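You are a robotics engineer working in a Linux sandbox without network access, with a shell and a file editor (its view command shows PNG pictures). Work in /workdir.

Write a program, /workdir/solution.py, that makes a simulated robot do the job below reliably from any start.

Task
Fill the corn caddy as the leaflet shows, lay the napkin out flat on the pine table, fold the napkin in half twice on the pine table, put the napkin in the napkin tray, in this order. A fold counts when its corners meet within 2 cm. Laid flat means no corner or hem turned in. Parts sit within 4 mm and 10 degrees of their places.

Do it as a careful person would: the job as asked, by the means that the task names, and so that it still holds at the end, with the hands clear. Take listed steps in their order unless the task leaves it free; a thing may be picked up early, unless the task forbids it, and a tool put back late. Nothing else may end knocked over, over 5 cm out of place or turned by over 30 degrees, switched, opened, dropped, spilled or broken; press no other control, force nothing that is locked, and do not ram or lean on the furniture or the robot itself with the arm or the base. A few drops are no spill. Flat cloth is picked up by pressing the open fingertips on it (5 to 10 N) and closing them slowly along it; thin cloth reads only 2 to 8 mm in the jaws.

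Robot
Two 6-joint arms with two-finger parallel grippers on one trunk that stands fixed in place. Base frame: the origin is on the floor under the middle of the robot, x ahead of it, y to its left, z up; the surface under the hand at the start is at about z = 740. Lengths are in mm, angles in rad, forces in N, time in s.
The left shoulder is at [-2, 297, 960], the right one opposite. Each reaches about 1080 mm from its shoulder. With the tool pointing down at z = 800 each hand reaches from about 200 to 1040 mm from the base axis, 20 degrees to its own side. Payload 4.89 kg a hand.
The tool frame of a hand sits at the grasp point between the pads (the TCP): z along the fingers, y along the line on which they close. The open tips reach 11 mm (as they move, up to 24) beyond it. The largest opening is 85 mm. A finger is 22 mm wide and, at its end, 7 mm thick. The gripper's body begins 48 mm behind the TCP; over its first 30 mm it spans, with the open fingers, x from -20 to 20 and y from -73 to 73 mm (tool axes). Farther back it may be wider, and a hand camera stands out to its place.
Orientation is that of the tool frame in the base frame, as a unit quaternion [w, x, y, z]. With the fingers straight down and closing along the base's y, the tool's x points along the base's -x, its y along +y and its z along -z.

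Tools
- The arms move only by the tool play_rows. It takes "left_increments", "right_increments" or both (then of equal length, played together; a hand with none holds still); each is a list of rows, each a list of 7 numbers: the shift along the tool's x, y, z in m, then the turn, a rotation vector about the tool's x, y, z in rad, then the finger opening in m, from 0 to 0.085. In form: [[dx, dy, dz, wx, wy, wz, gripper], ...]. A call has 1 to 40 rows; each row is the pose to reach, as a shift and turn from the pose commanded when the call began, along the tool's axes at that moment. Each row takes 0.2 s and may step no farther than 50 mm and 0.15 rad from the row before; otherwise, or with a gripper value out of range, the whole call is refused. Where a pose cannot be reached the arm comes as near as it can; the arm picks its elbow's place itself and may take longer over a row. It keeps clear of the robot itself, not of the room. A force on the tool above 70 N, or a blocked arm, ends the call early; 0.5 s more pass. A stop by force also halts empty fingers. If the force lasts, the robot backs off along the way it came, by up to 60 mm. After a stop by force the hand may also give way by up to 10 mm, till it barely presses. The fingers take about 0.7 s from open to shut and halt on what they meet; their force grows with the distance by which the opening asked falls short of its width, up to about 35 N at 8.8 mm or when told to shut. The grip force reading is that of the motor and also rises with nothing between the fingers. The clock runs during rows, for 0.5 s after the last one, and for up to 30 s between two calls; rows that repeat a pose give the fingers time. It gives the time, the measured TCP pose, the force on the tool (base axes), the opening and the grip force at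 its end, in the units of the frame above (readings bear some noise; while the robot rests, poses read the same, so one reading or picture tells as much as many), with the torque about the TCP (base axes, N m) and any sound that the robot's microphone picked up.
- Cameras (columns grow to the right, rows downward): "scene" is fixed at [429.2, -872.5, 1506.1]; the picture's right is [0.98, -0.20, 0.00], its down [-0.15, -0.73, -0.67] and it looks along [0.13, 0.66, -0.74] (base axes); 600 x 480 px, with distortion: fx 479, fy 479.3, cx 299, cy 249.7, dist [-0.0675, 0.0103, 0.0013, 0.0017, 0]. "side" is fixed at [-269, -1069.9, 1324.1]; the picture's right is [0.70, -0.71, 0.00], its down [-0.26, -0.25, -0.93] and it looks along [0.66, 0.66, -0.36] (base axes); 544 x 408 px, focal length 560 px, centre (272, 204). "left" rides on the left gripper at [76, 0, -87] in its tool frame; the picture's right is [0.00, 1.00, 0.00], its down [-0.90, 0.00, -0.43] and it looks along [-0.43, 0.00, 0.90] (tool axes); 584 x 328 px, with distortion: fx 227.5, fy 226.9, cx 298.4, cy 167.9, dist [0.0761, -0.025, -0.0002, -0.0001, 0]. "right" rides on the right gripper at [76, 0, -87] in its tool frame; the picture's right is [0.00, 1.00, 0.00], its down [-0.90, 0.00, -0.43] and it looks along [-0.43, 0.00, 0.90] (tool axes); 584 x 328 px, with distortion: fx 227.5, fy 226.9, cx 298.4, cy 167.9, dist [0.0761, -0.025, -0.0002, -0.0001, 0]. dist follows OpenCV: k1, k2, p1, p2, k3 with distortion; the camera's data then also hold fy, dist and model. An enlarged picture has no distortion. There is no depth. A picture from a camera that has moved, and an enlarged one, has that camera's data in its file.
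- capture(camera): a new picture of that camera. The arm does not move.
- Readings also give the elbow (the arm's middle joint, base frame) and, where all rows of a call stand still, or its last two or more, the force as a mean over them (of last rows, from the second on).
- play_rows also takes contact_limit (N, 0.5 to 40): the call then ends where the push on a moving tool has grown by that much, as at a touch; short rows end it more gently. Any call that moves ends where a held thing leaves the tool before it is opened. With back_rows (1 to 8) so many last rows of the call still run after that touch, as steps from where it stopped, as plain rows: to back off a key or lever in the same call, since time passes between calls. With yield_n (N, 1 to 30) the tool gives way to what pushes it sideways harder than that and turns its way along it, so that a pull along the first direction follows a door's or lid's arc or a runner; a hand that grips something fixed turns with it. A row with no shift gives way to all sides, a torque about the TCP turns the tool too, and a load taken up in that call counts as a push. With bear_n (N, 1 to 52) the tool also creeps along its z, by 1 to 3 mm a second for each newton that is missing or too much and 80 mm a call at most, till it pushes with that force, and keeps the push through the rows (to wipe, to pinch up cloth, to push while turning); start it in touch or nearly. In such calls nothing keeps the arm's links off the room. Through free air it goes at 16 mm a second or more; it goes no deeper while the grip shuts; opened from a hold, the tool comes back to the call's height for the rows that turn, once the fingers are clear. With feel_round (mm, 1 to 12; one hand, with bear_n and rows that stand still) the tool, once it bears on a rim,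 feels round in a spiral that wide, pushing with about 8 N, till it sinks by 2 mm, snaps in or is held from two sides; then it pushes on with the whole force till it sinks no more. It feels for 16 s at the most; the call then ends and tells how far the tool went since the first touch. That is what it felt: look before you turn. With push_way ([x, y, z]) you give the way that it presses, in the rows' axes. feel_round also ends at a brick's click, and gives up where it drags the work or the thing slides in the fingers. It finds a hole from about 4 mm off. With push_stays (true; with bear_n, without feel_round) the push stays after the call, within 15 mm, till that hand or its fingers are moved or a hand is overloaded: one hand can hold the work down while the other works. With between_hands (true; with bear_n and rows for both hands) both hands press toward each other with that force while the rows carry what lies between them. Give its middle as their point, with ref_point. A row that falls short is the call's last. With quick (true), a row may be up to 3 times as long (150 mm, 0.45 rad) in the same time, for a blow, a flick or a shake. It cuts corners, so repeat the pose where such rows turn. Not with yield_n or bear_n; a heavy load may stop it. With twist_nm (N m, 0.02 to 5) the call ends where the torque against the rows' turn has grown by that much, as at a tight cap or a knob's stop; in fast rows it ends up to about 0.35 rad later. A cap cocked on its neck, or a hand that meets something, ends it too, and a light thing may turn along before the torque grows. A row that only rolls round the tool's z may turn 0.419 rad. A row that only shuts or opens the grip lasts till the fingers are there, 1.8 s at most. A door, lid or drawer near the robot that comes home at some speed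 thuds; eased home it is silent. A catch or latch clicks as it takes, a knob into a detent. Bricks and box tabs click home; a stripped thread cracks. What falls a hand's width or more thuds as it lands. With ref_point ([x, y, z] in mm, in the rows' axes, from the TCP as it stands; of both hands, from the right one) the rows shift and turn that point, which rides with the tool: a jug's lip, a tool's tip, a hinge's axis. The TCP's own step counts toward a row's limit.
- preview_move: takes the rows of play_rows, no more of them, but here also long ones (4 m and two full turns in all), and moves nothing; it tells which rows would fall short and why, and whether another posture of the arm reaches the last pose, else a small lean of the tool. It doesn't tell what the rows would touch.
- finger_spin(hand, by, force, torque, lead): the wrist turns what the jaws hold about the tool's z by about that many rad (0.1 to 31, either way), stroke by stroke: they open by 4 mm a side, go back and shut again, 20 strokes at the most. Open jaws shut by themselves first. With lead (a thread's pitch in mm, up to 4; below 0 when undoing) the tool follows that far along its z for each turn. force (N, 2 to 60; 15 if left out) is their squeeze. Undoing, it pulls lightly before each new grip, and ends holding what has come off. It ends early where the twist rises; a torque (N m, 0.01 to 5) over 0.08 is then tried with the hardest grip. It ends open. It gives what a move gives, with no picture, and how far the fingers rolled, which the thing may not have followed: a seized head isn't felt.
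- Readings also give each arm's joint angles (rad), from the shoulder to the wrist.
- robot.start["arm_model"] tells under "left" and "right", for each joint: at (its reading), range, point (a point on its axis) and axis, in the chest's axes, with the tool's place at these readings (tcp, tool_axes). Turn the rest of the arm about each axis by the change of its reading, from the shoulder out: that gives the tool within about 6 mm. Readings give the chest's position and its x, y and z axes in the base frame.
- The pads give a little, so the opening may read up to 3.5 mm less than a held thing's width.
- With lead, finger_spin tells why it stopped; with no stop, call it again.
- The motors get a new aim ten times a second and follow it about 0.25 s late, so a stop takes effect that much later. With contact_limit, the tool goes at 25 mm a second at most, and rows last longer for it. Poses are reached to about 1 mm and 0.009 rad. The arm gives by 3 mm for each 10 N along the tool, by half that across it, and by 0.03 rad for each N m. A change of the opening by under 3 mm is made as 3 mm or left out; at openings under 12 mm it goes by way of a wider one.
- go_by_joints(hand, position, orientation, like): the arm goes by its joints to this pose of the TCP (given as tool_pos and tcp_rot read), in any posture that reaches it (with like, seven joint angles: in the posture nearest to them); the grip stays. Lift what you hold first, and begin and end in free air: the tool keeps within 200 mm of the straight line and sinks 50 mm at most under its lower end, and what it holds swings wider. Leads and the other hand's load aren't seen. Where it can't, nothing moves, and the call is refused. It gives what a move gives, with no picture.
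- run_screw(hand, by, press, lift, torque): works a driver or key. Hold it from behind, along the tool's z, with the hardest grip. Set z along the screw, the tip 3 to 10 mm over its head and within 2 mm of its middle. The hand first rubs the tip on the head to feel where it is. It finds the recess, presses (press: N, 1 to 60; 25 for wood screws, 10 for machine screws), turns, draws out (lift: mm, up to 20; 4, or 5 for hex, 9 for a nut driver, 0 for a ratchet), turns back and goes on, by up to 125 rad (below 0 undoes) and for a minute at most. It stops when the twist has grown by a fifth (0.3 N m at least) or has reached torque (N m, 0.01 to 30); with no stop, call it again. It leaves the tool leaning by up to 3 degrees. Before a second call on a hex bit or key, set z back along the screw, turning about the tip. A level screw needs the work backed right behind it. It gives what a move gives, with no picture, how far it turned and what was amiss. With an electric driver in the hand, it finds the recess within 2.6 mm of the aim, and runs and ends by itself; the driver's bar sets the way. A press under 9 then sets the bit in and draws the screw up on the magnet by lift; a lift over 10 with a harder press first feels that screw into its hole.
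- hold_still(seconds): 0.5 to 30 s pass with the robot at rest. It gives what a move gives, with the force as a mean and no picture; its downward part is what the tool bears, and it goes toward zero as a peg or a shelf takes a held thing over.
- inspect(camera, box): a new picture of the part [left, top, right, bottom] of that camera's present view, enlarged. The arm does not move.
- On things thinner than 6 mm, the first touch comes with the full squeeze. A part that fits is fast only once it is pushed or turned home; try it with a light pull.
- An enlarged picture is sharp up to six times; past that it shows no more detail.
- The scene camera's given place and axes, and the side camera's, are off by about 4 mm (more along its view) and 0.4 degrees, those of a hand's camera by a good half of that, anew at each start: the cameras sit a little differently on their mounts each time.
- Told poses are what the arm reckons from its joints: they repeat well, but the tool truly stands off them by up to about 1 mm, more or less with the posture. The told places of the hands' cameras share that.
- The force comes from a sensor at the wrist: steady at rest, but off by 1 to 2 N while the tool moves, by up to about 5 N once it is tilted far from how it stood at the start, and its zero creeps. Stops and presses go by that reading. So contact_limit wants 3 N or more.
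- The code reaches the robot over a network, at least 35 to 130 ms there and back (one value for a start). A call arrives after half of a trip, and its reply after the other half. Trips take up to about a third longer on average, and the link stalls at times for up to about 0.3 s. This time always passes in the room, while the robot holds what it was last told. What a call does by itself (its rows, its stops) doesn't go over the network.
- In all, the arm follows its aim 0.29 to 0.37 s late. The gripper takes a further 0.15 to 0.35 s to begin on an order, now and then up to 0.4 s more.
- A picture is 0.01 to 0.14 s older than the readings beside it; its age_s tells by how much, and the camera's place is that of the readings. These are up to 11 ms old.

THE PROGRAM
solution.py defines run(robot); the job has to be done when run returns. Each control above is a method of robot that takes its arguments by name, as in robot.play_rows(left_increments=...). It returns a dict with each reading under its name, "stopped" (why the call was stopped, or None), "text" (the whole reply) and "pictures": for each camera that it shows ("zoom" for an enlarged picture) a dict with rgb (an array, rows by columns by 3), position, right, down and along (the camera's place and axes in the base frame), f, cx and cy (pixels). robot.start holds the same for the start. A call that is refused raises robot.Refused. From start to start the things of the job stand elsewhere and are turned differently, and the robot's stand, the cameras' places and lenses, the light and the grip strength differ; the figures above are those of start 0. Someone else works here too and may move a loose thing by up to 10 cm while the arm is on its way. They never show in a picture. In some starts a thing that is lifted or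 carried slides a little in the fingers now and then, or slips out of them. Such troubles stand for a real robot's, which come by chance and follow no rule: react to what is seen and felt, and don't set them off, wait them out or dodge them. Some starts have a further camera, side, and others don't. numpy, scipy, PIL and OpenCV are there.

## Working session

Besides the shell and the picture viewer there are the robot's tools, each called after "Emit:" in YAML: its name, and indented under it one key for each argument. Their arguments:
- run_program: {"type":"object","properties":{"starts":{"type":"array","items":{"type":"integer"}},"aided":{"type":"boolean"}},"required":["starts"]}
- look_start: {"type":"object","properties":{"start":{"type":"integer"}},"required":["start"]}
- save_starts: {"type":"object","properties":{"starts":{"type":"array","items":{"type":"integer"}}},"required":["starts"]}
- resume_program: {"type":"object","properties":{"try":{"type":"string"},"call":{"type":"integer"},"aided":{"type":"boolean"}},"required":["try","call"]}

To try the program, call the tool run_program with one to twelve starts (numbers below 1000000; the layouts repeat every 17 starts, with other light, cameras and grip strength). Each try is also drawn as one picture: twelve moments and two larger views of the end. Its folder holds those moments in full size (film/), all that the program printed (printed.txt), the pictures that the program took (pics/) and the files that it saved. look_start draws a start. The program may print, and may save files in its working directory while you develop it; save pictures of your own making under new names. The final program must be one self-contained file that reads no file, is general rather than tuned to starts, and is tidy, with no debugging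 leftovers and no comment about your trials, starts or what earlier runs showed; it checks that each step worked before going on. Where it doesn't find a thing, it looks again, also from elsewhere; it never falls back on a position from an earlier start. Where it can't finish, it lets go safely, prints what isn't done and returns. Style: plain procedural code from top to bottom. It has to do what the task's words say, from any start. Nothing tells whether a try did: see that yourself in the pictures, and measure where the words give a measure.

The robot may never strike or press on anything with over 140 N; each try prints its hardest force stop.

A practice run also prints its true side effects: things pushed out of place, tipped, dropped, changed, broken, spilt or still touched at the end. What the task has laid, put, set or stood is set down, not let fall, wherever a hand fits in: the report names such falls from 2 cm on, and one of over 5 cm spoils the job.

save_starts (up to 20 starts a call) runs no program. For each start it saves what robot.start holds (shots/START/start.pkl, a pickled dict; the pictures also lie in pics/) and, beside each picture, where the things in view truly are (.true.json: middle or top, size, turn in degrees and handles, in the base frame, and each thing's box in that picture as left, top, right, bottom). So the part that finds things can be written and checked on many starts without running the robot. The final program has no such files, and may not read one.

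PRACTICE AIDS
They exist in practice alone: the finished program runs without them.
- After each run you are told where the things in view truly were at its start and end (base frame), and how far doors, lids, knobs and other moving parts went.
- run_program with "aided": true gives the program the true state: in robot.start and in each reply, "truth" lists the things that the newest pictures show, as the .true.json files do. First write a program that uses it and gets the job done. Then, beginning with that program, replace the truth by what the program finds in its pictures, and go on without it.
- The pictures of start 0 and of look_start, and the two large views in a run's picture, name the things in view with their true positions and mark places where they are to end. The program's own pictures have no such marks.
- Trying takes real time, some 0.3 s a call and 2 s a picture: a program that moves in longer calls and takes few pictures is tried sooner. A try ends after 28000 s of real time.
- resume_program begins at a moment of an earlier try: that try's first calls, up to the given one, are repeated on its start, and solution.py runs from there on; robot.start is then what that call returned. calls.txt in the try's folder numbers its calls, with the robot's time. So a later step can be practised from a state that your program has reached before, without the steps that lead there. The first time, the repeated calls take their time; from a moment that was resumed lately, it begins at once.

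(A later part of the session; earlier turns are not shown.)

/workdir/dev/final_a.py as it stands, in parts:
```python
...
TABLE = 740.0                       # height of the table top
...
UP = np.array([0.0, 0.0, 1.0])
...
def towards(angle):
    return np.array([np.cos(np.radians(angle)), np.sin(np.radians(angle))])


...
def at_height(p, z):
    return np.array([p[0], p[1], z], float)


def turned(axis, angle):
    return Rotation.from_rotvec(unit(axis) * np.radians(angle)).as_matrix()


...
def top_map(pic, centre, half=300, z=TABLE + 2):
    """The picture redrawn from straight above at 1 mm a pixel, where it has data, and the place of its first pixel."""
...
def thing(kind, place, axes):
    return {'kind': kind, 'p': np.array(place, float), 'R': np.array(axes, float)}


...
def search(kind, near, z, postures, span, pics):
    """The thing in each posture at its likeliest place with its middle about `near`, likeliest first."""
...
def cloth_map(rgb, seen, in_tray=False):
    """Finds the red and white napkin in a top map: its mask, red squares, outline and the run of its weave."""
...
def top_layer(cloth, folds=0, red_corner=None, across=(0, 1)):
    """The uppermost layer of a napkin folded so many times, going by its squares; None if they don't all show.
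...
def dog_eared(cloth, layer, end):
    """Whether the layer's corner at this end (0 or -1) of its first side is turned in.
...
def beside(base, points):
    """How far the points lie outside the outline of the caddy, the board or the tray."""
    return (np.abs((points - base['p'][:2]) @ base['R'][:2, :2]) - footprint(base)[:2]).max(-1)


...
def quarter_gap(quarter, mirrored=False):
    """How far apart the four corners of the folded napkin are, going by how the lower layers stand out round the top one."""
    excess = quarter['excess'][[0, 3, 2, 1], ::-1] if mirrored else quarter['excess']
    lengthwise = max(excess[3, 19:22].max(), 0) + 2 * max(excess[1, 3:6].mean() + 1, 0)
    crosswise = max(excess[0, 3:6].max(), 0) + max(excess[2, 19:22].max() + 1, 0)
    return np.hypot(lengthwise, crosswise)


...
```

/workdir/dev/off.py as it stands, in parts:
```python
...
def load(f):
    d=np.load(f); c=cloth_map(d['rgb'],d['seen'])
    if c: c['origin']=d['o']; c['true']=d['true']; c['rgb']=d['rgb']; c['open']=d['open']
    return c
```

View /workdir/v/m.png

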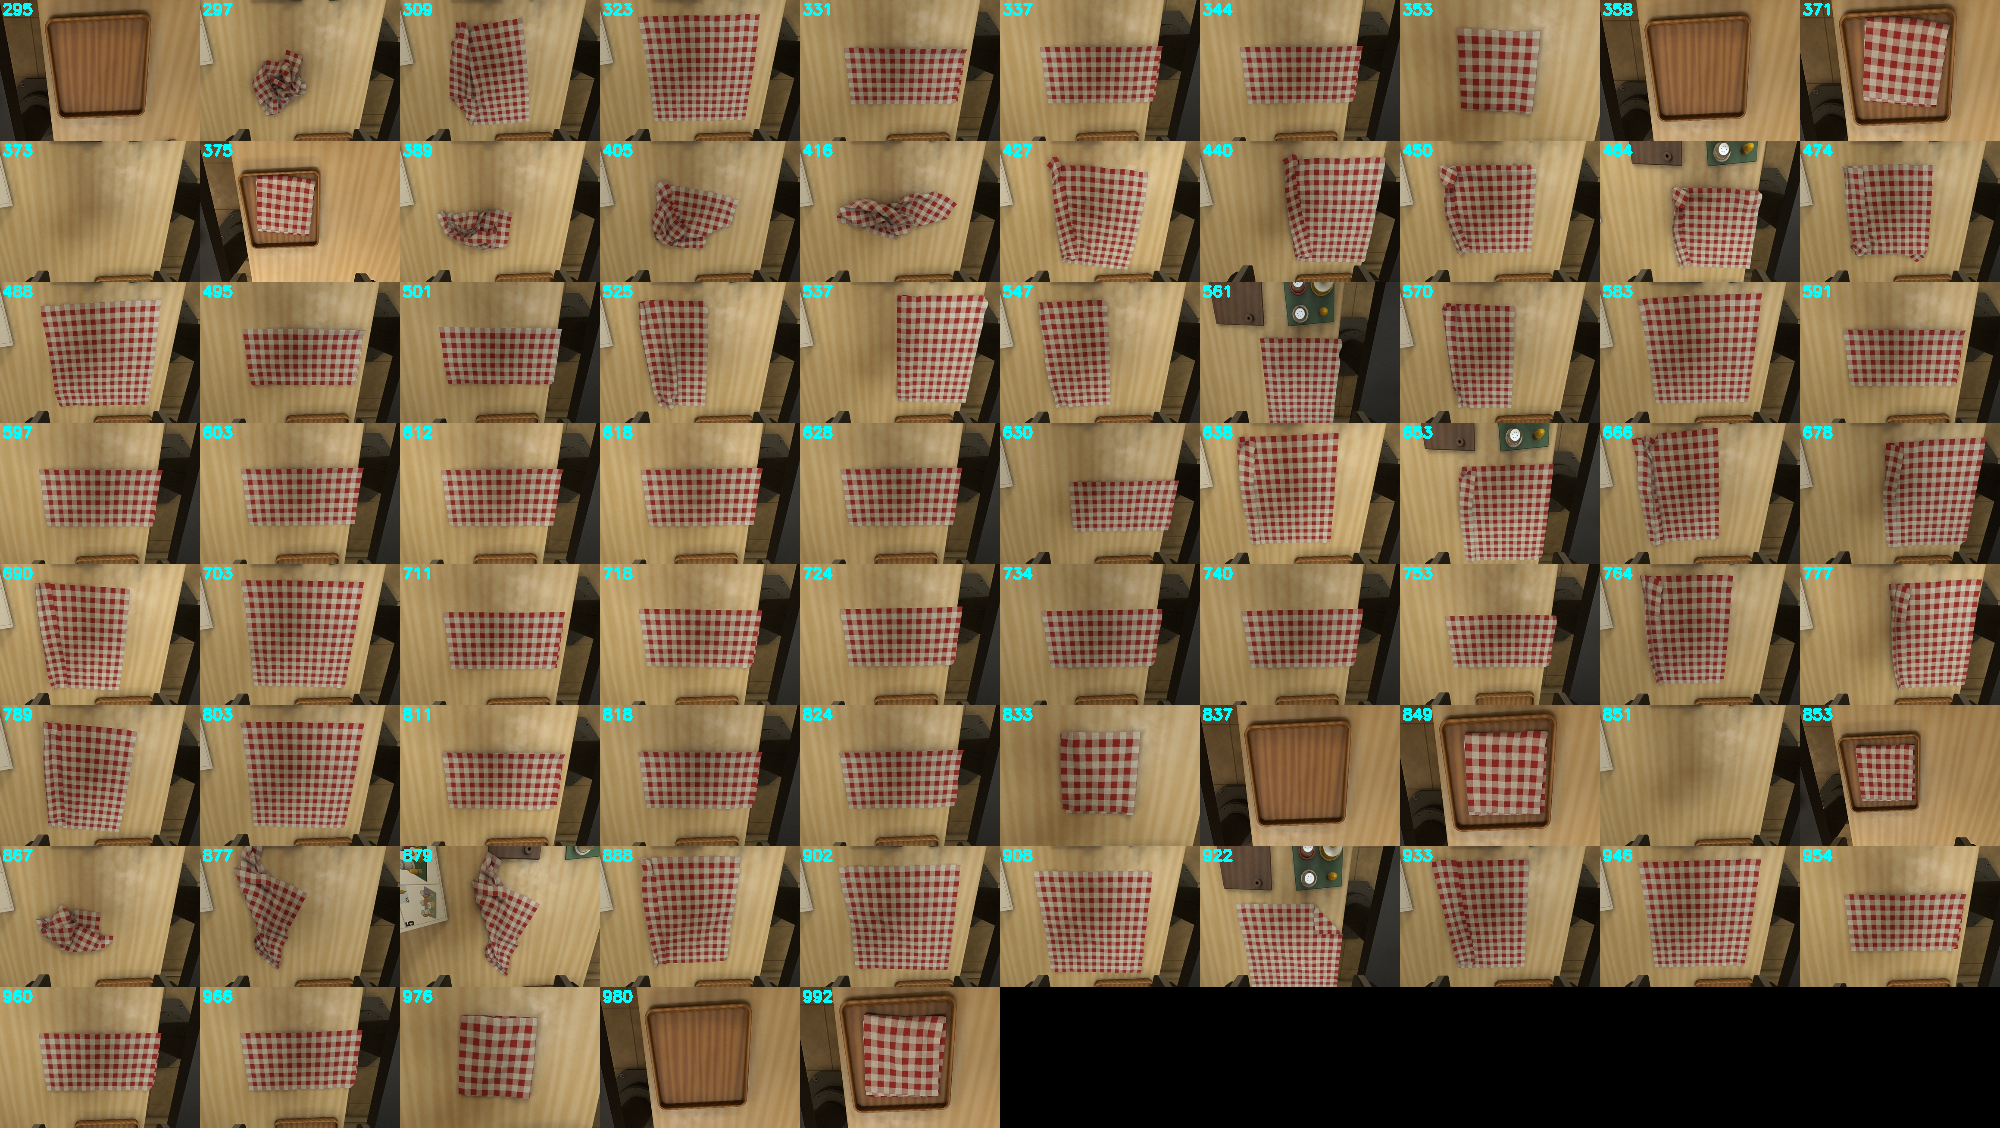

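```bash
cd /workdir && python3 - <<'EOF'
import glob,json,os,cv2,numpy as np
E={112:253,113:203,114:353,115:253,116:253,117:353,118:303,119:353,120:403,121:353,122:353,123:403}
for s in E:
    fs=sorted(glob.glob(f'runs/061_start{s}/pics/*_left.json'),key=lambda f:int(os.path.basename(f).split('_')[0]))
    j=json.load(open(fs[1]))
    L=[l.split() for l in open(f'runs/061_start{s}/calls.txt')]
    dur=np.diff([float(l[1]) for l in L]); 
    k=[i for i in range(2,len(dur)-1) if 1.4<=dur[i-2]<=1.8 and 2.25<=dur[i-1]<=2.45 and L[i-3][3]=='preview_move' or (1.4<=dur[i-2]<=1.8 and 2.25<=dur[i-1]<=2.45 and L[i-2][3]=='preview_move')]
    print(s,'edge error',round(j['position'][0]-180-E[s],1),[round(dur[i],1) for i in k])
EOF
for d in runs/060_start*; do grep -m1 "^[0-9.]* tray" $d/log.txt | cut -c1-100; done; grep -h "calib" runs/060_start*/log.txt | cut -c1-80
```

```text
112 edge error -0.2 [np.float64(3.7), np.float64(3.8), np.float64(3.8), np.float64(3.7)]
113 edge error -0.5 []
114 edge error 2.7 [np.float64(3.7), np.float64(3.7), np.float64(3.7), np.float64(3.7), np.float64(3.8), np.float64(3.7), np.float64(3.7)]
115 edge error 1.8 [np.float64(3.8), np.float64(3.7), np.float64(3.8), np.float64(3.7), np.float64(3.8), np.float64(3.7), np.float64(3.8), np.float64(3.7), np.float64(3.7), np.float64(3.8)]
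116 edge error 3.5 [np.float64(3.7), np.float64(3.7), np.float64(3.7), np.float64(1.4), np.float64(1.4), np.float64(3.7), np.float64(1.5), np.float64(1.5), np.float64(1.3), np.float64(3.8), np.float64(1.5), np.float64(1.5), np.float64(1.5), np.float64(1.5), np.float64(3.8), np.float64(1.5), np.float64(1.4), np.float64(3.7), np.float64(3.5), np.float64(3.7), np.float64(3.7), np.float64(3.7), np.float64(1.5), np.float64(3.8), np.float64(3.8), np.float64(3.8)]
117 edge error 2.7 [np.float64(3.6), np.float64(3.7), np.float64(3.6), np.float64(3.7), np.float64(3.6), np.float64(3.6), np.float64(3.7), np.float64(3.6), np.float64(3.6), np.float64(3.6), np.float64(3.6)]
118 edge error 0.7 [np.float64(3.7), np.float64(3.6)]
119 edge error 0.3 [np.float64(3.8), np.float64(3.7), np.float64(3.7), np.float64(3.7)]
120 edge error 1.7 [np.float64(3.8), np.float64(3.8)]
121 edge error 1.5 [np.float64(3.9), np.float64(3.9), np.float64(4.5)]
122 edge error 1.4 [np.float64(3.7), np.float64(3.7), np.float64(3.7), np.float64(3.6)]
123 edge error 0.7 [np.float64(3.7), np.float64(3.8), np.float64(3.7), np.float64(3.7)]
374.6 tray [523. 265.] met 0.57 [2.3 2. ] lane [581. -75.] width 427
304.3 tray [565. 334.] met 0.58 [-2.8 -3. ] lane [634.  -6.] width 396
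335.6 tray [578. 358.] met 0.51 [ 0.8 -0.4] lane [634.   2.] width 415
419.6 tray [548. 273.] met 0.51 [-3.6  1.2] lane [634. -51.] width 384
358.5 tray [477. 323.] met 0.64 [-0.4  2.9] lane [532. -46.] width 417
341.8 tray [434. 239.] met 0.51 [-1.3  5. ] lane [ 482. -105.] width 377
384.1 tray [347. 337.] met 0.66 [-1.8  1.6] lane [434.  -5.] width 410
351.6 tray [436. 261.] met 0.44 [0.3 1.5] lane [483. -78.] width 432
334.8 tray [389. 362.] met 0.69 [0.5 1.1] lane [484.  18.] width 435
351.0 tray [530. 300.] met 0.58 [0.9 6.4] lane [584. -56.] width 409
324.7 tray [439. 251.] met 0.36 [-3.3  2.4] lane [534. -91.] width 417
12.6 calib [ 1.4 -1.4 -2.1] [-0.08 -0.04 -0.23] [0.87 0.27 0.81 0.17 0.86 0.05 0
12.6 calib [-0.2 -0.5  0.1] [-0.18 -0.21 -0.25] [0.81 0.22 0.75 0.11 0.81 0.05 0
11.9 calib [ 1.7  2.1 -2. ] [-0.2  -0.25  0.41] [0.87 0.19 0.82 0.19 0.86 0.14 0
11.7 calib [ 3.9  1.5 -3.9] [ 0.05 -0.33  0.26] [0.88 0.21 0.81 0.19 0.87 0.11 0
11.4 calib [-1.5 -1.5 -0.9] [-0.22 -0.05  0.31] [0.87 0.24 0.79 0.21 0.85 0.09 0
13.9 calib [1.9 0.6 0.3] [-0.12 -0.11  0.07] [0.86 0.29 0.79 0.12 0.85 0.1  0.86
11.9 calib [-0.3 -1.3  0.1] [-0.19 -0.05 -0.07] [0.89 0.1  0.82 0.12 0.86 0.07 0
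12.6 calib [-3.4 -1.7 -5. ] [-0.12 -0.07  0.26] [0.88 0.28 0.82 0.29 0.87 0.09 0
13.2 calib [-2.  -0.5  3.4] [0.06 0.14 0.2 ] [0.89 0.28 0.84 0.25 0.86 0.3  0.85
12.4 calib [-2.6  2.9  8.3] [ 0.26 -0.21  0.1 ] [0.81 0.2  0.77 0.13 0.82 0.08 0
11.6 calib [ 1.7  0.9 -2.5] [ 0.21  0.01 -0.22] [0.89 0.15 0.83 0.3  0.86 0.17 0
12.6 calib [-0.1  0.3  0.5] [-0.3  -0.34 -0.07] [0.86 0.06 0.79 0.16 0.84 0.13 0
```

```bash
cd /workdir && python3 - <<'EOF'
import cv2,numpy as np
ims=[cv2.resize(cv2.imread(f'runs/061_start116/pics/{k}_zoom.png')[:,90:500],None,fx=1.55,fy=1.55,interpolation=cv2.INTER_CUBIC) for k in (954,966,976,992,371,849)]
cv2.imwrite('v/m.png',np.vstack([np.hstack(ims[:3]),np.hstack(ims[3:])]))
EOF
```

```text
(no output)
```

View /workdir/v/m.png

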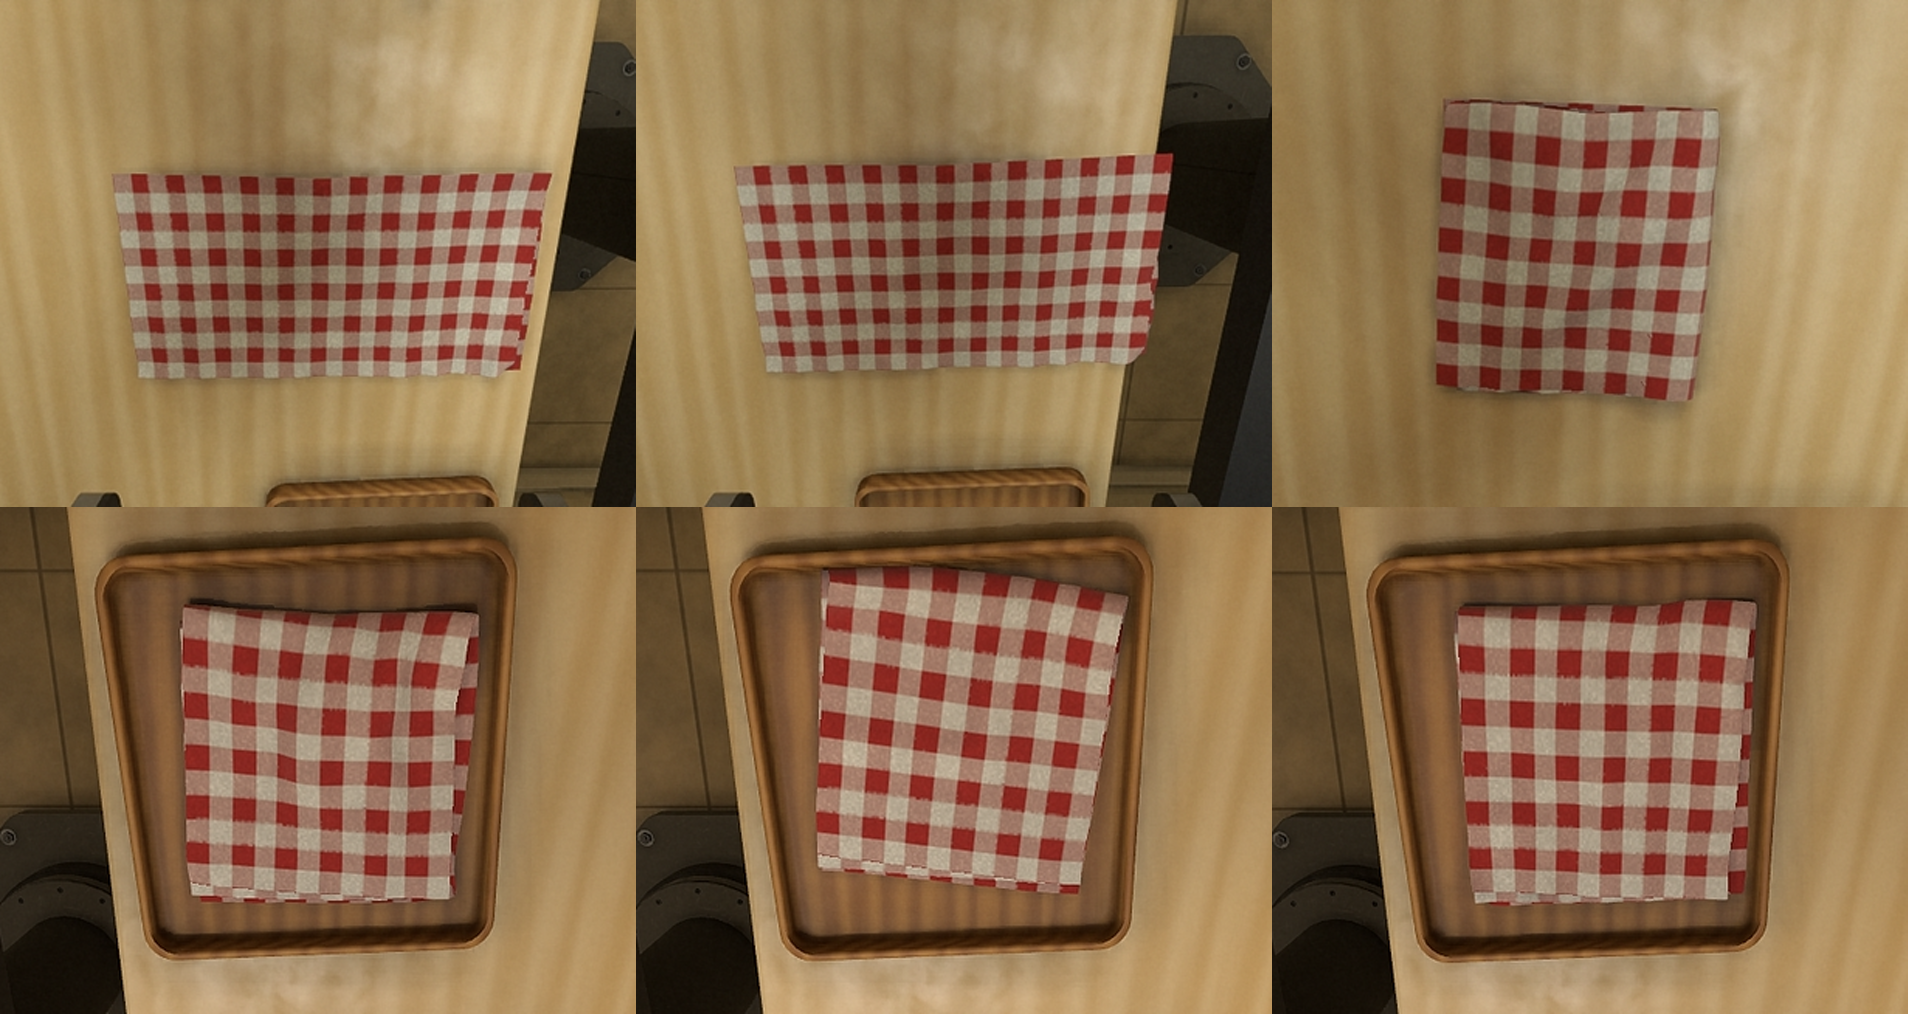

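```bash
cd /workdir && python3 - <<'EOF'
import glob,re
rows=[]
for f in sorted(glob.glob('runs/0[456]*_start*/log.txt')):
    L=open(f).read().split('\n'); armed=False
    for i,l in enumerate(L):
        if ' FOLD2' in l or ' overhang' in l: armed=True
        if ' TRAY' in l or ' PASS' in l or ' TURN' in l: armed=False
        if armed and ' faces' in l:
            w=eval(re.search(r'\]\] (\[[^\]]*\])',l).group(1))
            nxt=[m for m in L[i+1:] if 'VIEW' in m][:1]
            lost=any('LOST' in m for m in L[i+1:i+3])
            q=nxt and re.search(r'Q\d+|H \S+',nxt[0])
            c=re.findall(r'\[(-?\d+),(-?\d+),(-?\d+)\]',l)[2:]
            near=sorted(int(a[0]) for a in c)[:2]
            rows.append((w[0],w[1],f[5:16],'LOST' if lost else '',q.group()[:30] if q else nxt and nxt[0].split()[2],near))
for r in sorted(rows): print(*r)
EOF
```

```text
0.0 0.0 059_start8/ LOST H [[8,-10,6],[-11,-3,6]] [22, 33]
1.2 2.0 060_start55 LOST 6=0.26 [0, 13]
1.5 0.0 057_start0/ LOST H [[3,0,0],[-62,-5,-7]] [-4, 30]
1.5 1.5 053_start47  11=0.25 [2, 30]
1.6 1.6 053_start39  8=0.25 [-7, 1]
1.6 1.6 059_start16 LOST H [[6,-1,0],[49,4,5]] [-6, 34]
1.6 1.6 060_start55 LOST H [[-1,-3,-2],[56,-4,14]] [-10, 34]
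1.6 2.0 051_start7/  Q36 [-16, -9]
1.7 1.7 060_start58 LOST H [[9,5,-1],[46,10,-4]] [-5, 34]
1.8 1.8 060_start66  7=0.25 [-7, 31]
1.9 1.9 051_start10  Q19 [-4, -3]
1.9 1.9 053_start37  Q9 [-11, -10]
1.9 1.9 053_start49  Q8 [-8, -6]
1.9 1.9 057_start10  Q19 [-8, -6]
1.9 1.9 057_start10  Q9 [-12, -11]
1.9 1.9 060_start56  Q11 [-11, -10]
2.0 1.5 060_start54  Q9 [-10, -8]
2.0 1.6 053_start34  Q10 [-10, -8]
2.0 1.6 059_start3/  Q15 [-6, -5]
2.0 2.0 044_start6/  Q7 [-11, -11]
2.0 2.0 051_start0/  Q25 [-4, -3]
2.0 2.0 051_start14  Q15 [-5, -5]
2.0 2.0 051_start16  Q6 [-13, -12]
2.0 2.0 051_start2/  Q14 [-15, -9]
2.0 2.0 051_start6/  Q19 [-14, -11]
2.0 2.0 051_start8/  Q16 [-12, -10]
2.0 2.0 053_start35  Q30 [-16, -4]
2.0 2.0 053_start38  Q24 [-17, -10]
2.0 2.0 053_start38  Q7 [-12, -11]
2.0 2.0 053_start39  Q26 [-11, -5]
2.0 2.0 053_start41  Q30 [-14, 1]
2.0 2.0 053_start43  Q13 [-13, -12]
2.0 2.0 057_start0/  Q8 [-11, -11]
2.0 2.0 057_start14  Q19 [-6, -5]
2.0 2.0 057_start14  Q21 [-6, -3]
2.0 2.0 057_start16  Q12 [-9, -7]
2.0 2.0 057_start2/  Q17 [-18, -17]
2.0 2.0 057_start3/  Q7 [-12, -12]
2.0 2.0 057_start7/  Q10 [-12, -11]
2.0 2.0 057_start8/  Q16 [-9, -1]
2.0 2.0 059_start14  Q16 [-10, -9]
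2.0 2.0 059_start16  Q14 [-13, -7]
2.0 2.0 059_start2/  Q13 [-11, -10]
2.0 2.0 059_start2/  Q15 [-14, -12]
2.0 2.0 059_start3/  Q22 [-8, -7]
2.0 2.0 059_start6/  Q33 [-14, -8]
2.0 2.0 059_start6/  Q8 [-20, -18]
2.0 2.0 059_start7/  Q13 [-19, -12]
2.0 2.0 059_start8/  Q9 [-10, -9]
2.0 2.0 060_start55  Q15 [-13, -11]
2.0 2.0 060_start58  Q19 [-15, -4]
2.0 2.0 060_start60  Q11 [-11, -9]
2.0 2.0 060_start60  Q21 [-18, -11]
2.0 2.0 060_start61  Q14 [-8, -4]
2.0 2.0 060_start64  Q12 [-16, -10]
2.0 2.0 060_start67  Q6 [-7, -4]
2.1 2.1 051_start13  Q14 [-10, -6]
2.1 2.1 057_start13  Q11 [-13, -12]
2.1 2.1 059_start13  Q13 [-12, -7]
2.1 2.1 059_start13  Q15 [-13, -10]
2.1 2.1 059_start13  Q30 [-9, -8]
2.1 2.1 060_start66  Q12 [-9, -8]
2.2 1.4 059_start12  Q23 [-6, 7]
2.2 2.2 051_start12  Q6 [-12, -12]
2.2 2.2 057_start12  Q13 [-16, -14]
2.2 2.2 057_start12  Q16 [-14, -13]
2.2 2.2 059_start12  Q4 [-12, -12]
2.2 2.2 059_start12  Q8 [-16, -13]
2.2 2.2 060_start65  Q9 [-12, -10]
2.4 2.0 059_start0/  Q8 [-9, -8]
```

```bash
cd /workdir && cat > dev/strip.py <<'EOF'
import glob,json,os,cv2,sys,numpy as np
d=sys.argv[1]; cols=int(sys.argv[2]); W=2000//cols
fs=sorted(glob.glob(d+'/pics/*_zoom.png'),key=lambda f:int(os.path.basename(f).split('_')[0]))
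ims=[]
for f in fs:
    j=json.load(open(f[:-3]+'json'))
    if not 1225<j['position'][2]<1260: continue
    im=cv2.imread(f); im=cv2.resize(im[:,90:494],(W,W*328//404),interpolation=cv2.INTER_AREA); cv2.putText(im,os.path.basename(f).split('_')[0],(2,14),0,.5,(255,255,0),2); ims.append(im)
while len(ims)%cols: ims.append(np.zeros_like(ims[0]))
cv2.imwrite('v/m.png',np.vstack([np.hstack(ims[i:i+cols]) for i in range(0,len(ims),cols)]))
EOF
python3 dev/strip.py runs/061_start113 11
```

```text
(no output)
```

View /workdir/v/m.png

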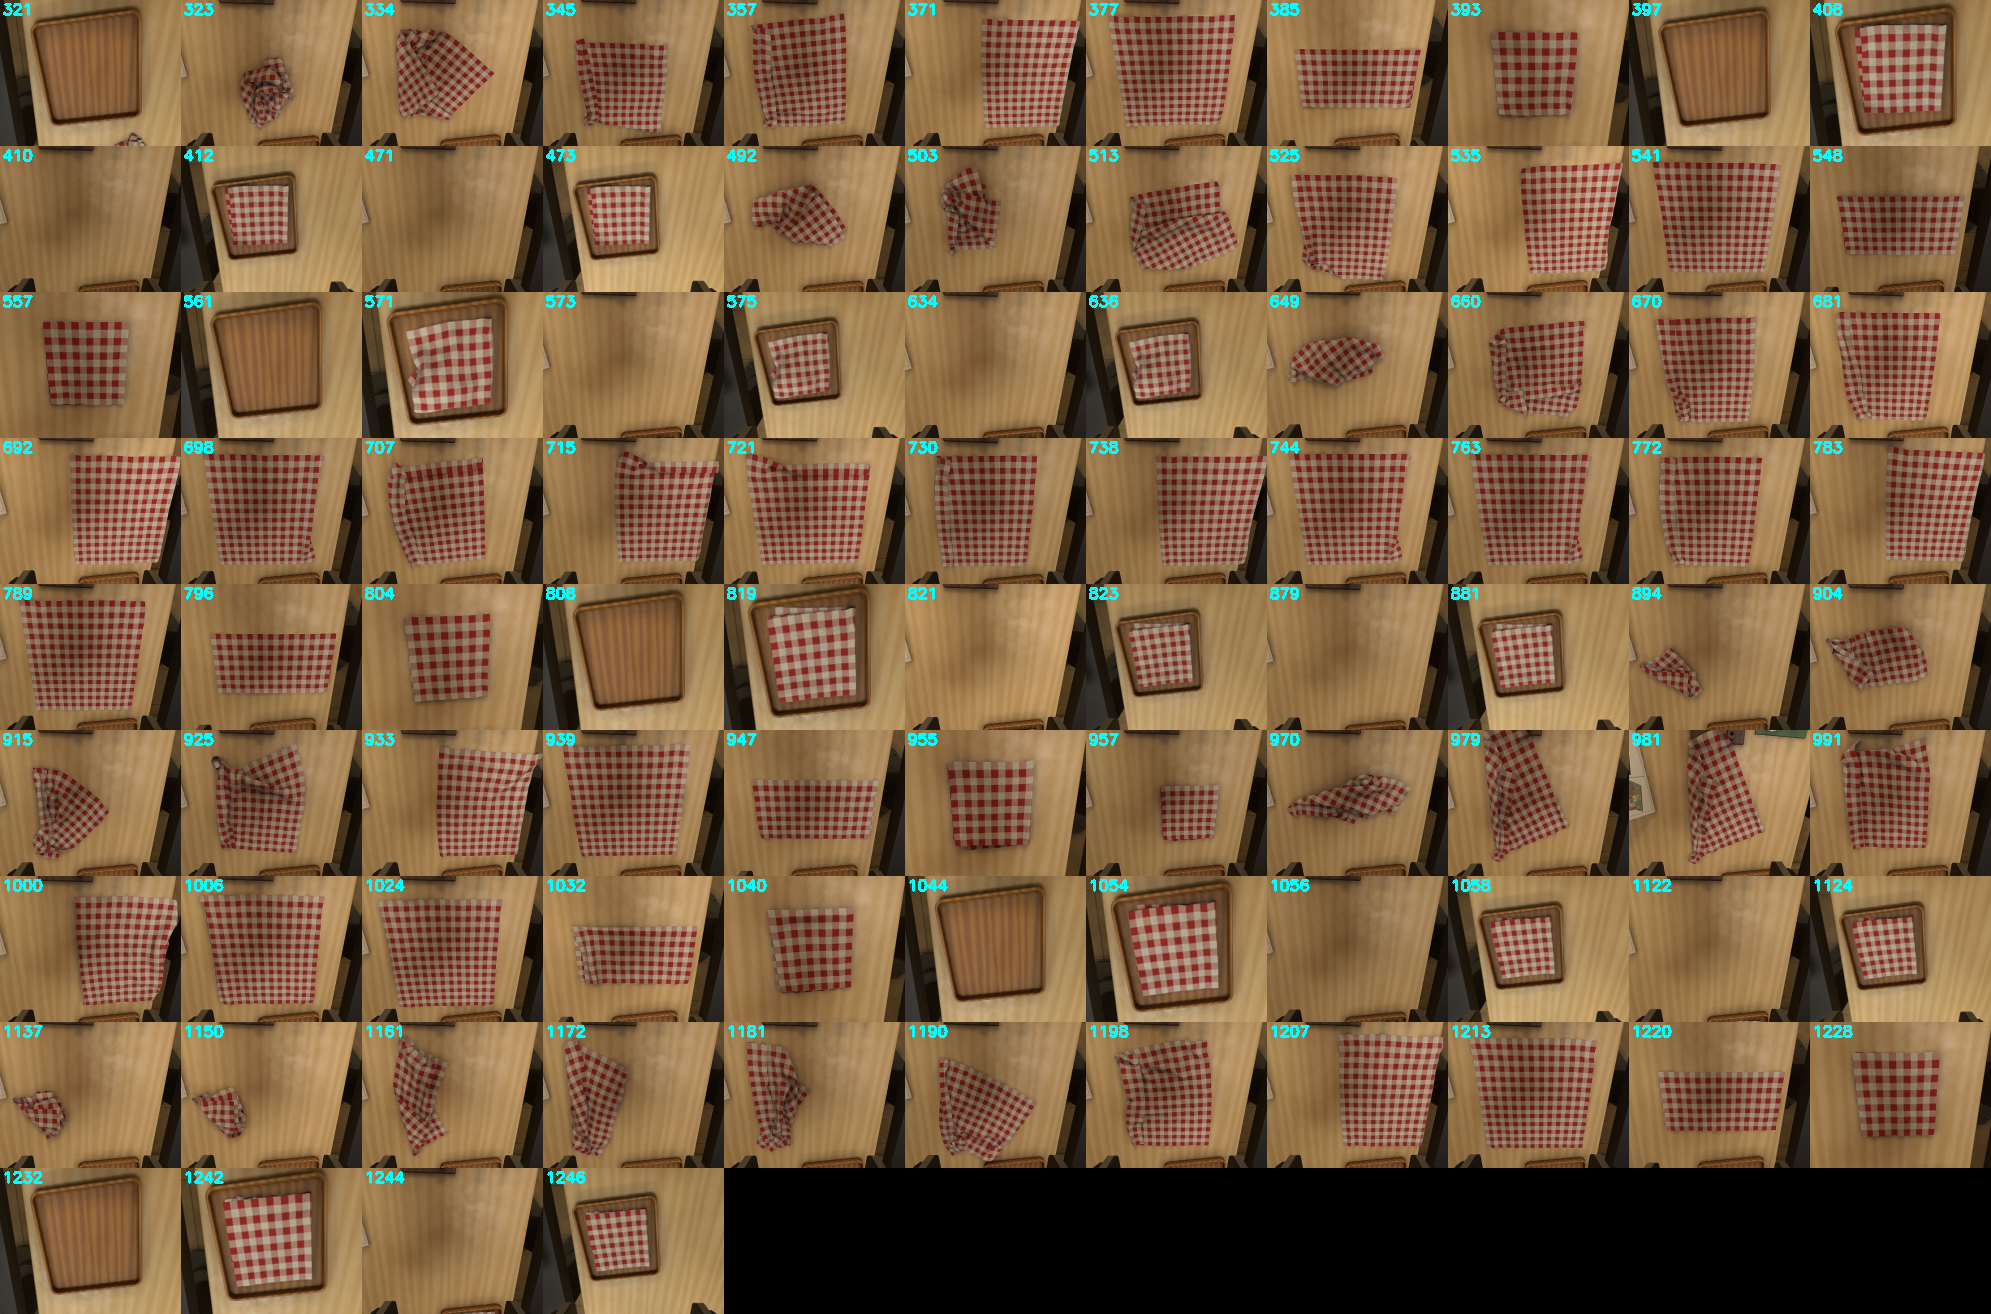

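```bash
cd /workdir && cat > dev/recheck.py <<'EOF'
import json,cv2,numpy as np,sys
exec(open('dev/final_a.py').read())
def load(s,k):
    j=json.load(open(f'runs/061_start{s}/pics/{k}_zoom.json')); j={a:np.array(b) if isinstance(b,list) else b for a,b in j.items()}
    j['rgb']=cv2.imread(f'runs/061_start{s}/pics/{k}_zoom.png')[...,::-1].copy(); return j
def cl(s,k,at,z):
    rgb,seen,o=top_map(load(s,k),at,300,z); c=cloth_map(rgb,seen,z>TABLE+10); c['origin']=o; c['rgb']=rgb; return c
ims=[]
for s,room,tray,facing,lane,pairs in ((113,False,(349,335),7,(433,0),((377,408),(541,571),(789,819),(1024,1054),(1213,1242))),(116,True,(388,362),2,(486,18),((323,371),(803,849),(946,992)))):
  T=thing('tray',at_height(tray,TABLE),turned(UP,facing))
  for f,t in pairs:
    sheet=top_layer(cl(s,f,lane,742)); c=cl(s,t,tray,753)
    for way in ((-1,) if s==113 else (1,)):
        ahead=way*towards(facing); (x,y),side=sheet['red_corner'],towards(facing+90)
        rc,hs=(y*ahead-way*x*side,-ahead) if room else (way*x*ahead+y*side,side)
        q=top_layer(c,2,rc,hs); m=way>0
        im=np.ascontiguousarray(c['rgb'][170:430,170:430,::-1]); im=cv2.resize(im,None,fx=1.9,fy=1.9,interpolation=cv2.INTER_CUBIC)
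        if q:
            e=q['excess'][[0,3,2,1],::-1] if m else q['excess']
            print(s,t,way,'gap %.1f'%quarter_gap(q,m),np.round([e[3,19:22].max(),e[1,3:6].mean(),e[0,3:6].max(),e[2,19:22].max()],1),'min %.1f'%q['excess'].min(),'ear',dog_eared(c,q,-m),'beside %.1f'%beside(T,c['outline']+c['origin']).max())
            for p in (q['rim'].reshape(-1,2)-c['origin']-170)*1.9: cv2.circle(im,tuple(p.astype(int)),1,(255,0,0),-1)
        else: print(s,t,way,None)
        for p in (c['outline'][::2]-170)*1.9: cv2.circle(im,tuple(p.astype(int)),1,(0,255,0),-1)
        ims.append(im)
cv2.imwrite('v/m.png',np.vstack([np.hstack(ims[:4]),np.hstack(ims[4:8])]))
EOF
python3 dev/recheck.py; python3 - <<'EOF'
L=[l.split() for l in open('/workdir/runs/061_start113/calls.txt')]
out=[];t0=0
for l in L[340:480]:
    t=float(l[1]); k={'play_rows':'','preview_move':'v','inspect':'I','capture':'C'}.get(l[3],l[3])
    out.append(('\n[%s %.0f] '%(l[0],t) if k in('I','C') else k if k else '%.1f'%(t-t0))); t0=t
print(' '.join(out))
EOF
```

```text
113 408 -1 gap 32.7 [ 3.  13.7  3.   1. ] min -3.2 ear False beside -14.2
113 571 -1 gap 15.7 [9.  1.5 2.  4.2] min -8.4 ear False beside -21.0
113 819 -1 gap 14.0 [4.2 2.  7.6 1. ] min -1.0 ear False beside -13.5
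113 1054 -1 gap 11.7 [4.  2.3 2.8 1. ] min -3.2 ear False beside -17.2
113 1242 -1 gap 12.3 [5.4 1.7 3.  2. ] min -3.2 ear False beside -23.4
116 371 1 gap 11.3 [ 9.  -8.4  3.   2.8] min -13.0 ear False beside -15.4
116 849 1 gap 21.4 [11.  -8.6  4.  13.4] min -10.2 ear False beside -15.6
116 992 1 gap 16.6 [ 11.2 -11.    4.    7.2] min -11.0 ear False beside -19.6

[341 533]  2.2 5.1 4.3 3.6 2.9 2.8 1.7 
[349 556]  2.0 
[351 558]  1.3 
[353 559]  2.4 3.0 v v v 4.7 2.7 2.8 2.4 
[363 578]  1.9 
[365 580]  1.8 
[367 582]  1.5 1.2 1.6 1.7 0.9 0.9 1.0 0.9 0.9 1.0 1.5 1.6 1.5 1.5 1.6 0.9 1.0 0.9 0.9 1.6 1.5 1.0 0.9 1.0 0.9 0.9 0.9 1.6 1.5 1.5 1.6 1.5 0.9 1.0 0.9 1.0 1.5 1.6 0.9 1.0 0.9 0.9 1.1 0.9 1.5 1.6 1.5 1.6 1.5 1.0 0.9 0.9 2.2 2.3 0.9 1.7 
[424 652]  1.8 
[426 653]  1.9 1.5 1.6 1.0 1.5 1.5 1.6 1.5 1.5 1.4 2.3 0.9 2.2 4.2 3.0 1.1 1.9 
[444 684]  2.4 8.9 1.6 3.8 1.3 4.9 4.6 0.9 1.7 
[454 714]  2.2 10.4 3.1 1.2 4.9 2.5 1.0 1.7 
[463 742]  2.9 19.3 2.8 6.5 3.2 2.3 4.9 3.2 1.8 1.8 
[474 790]  1.9 2.1 19.0 3.4 4.5 2.2
```

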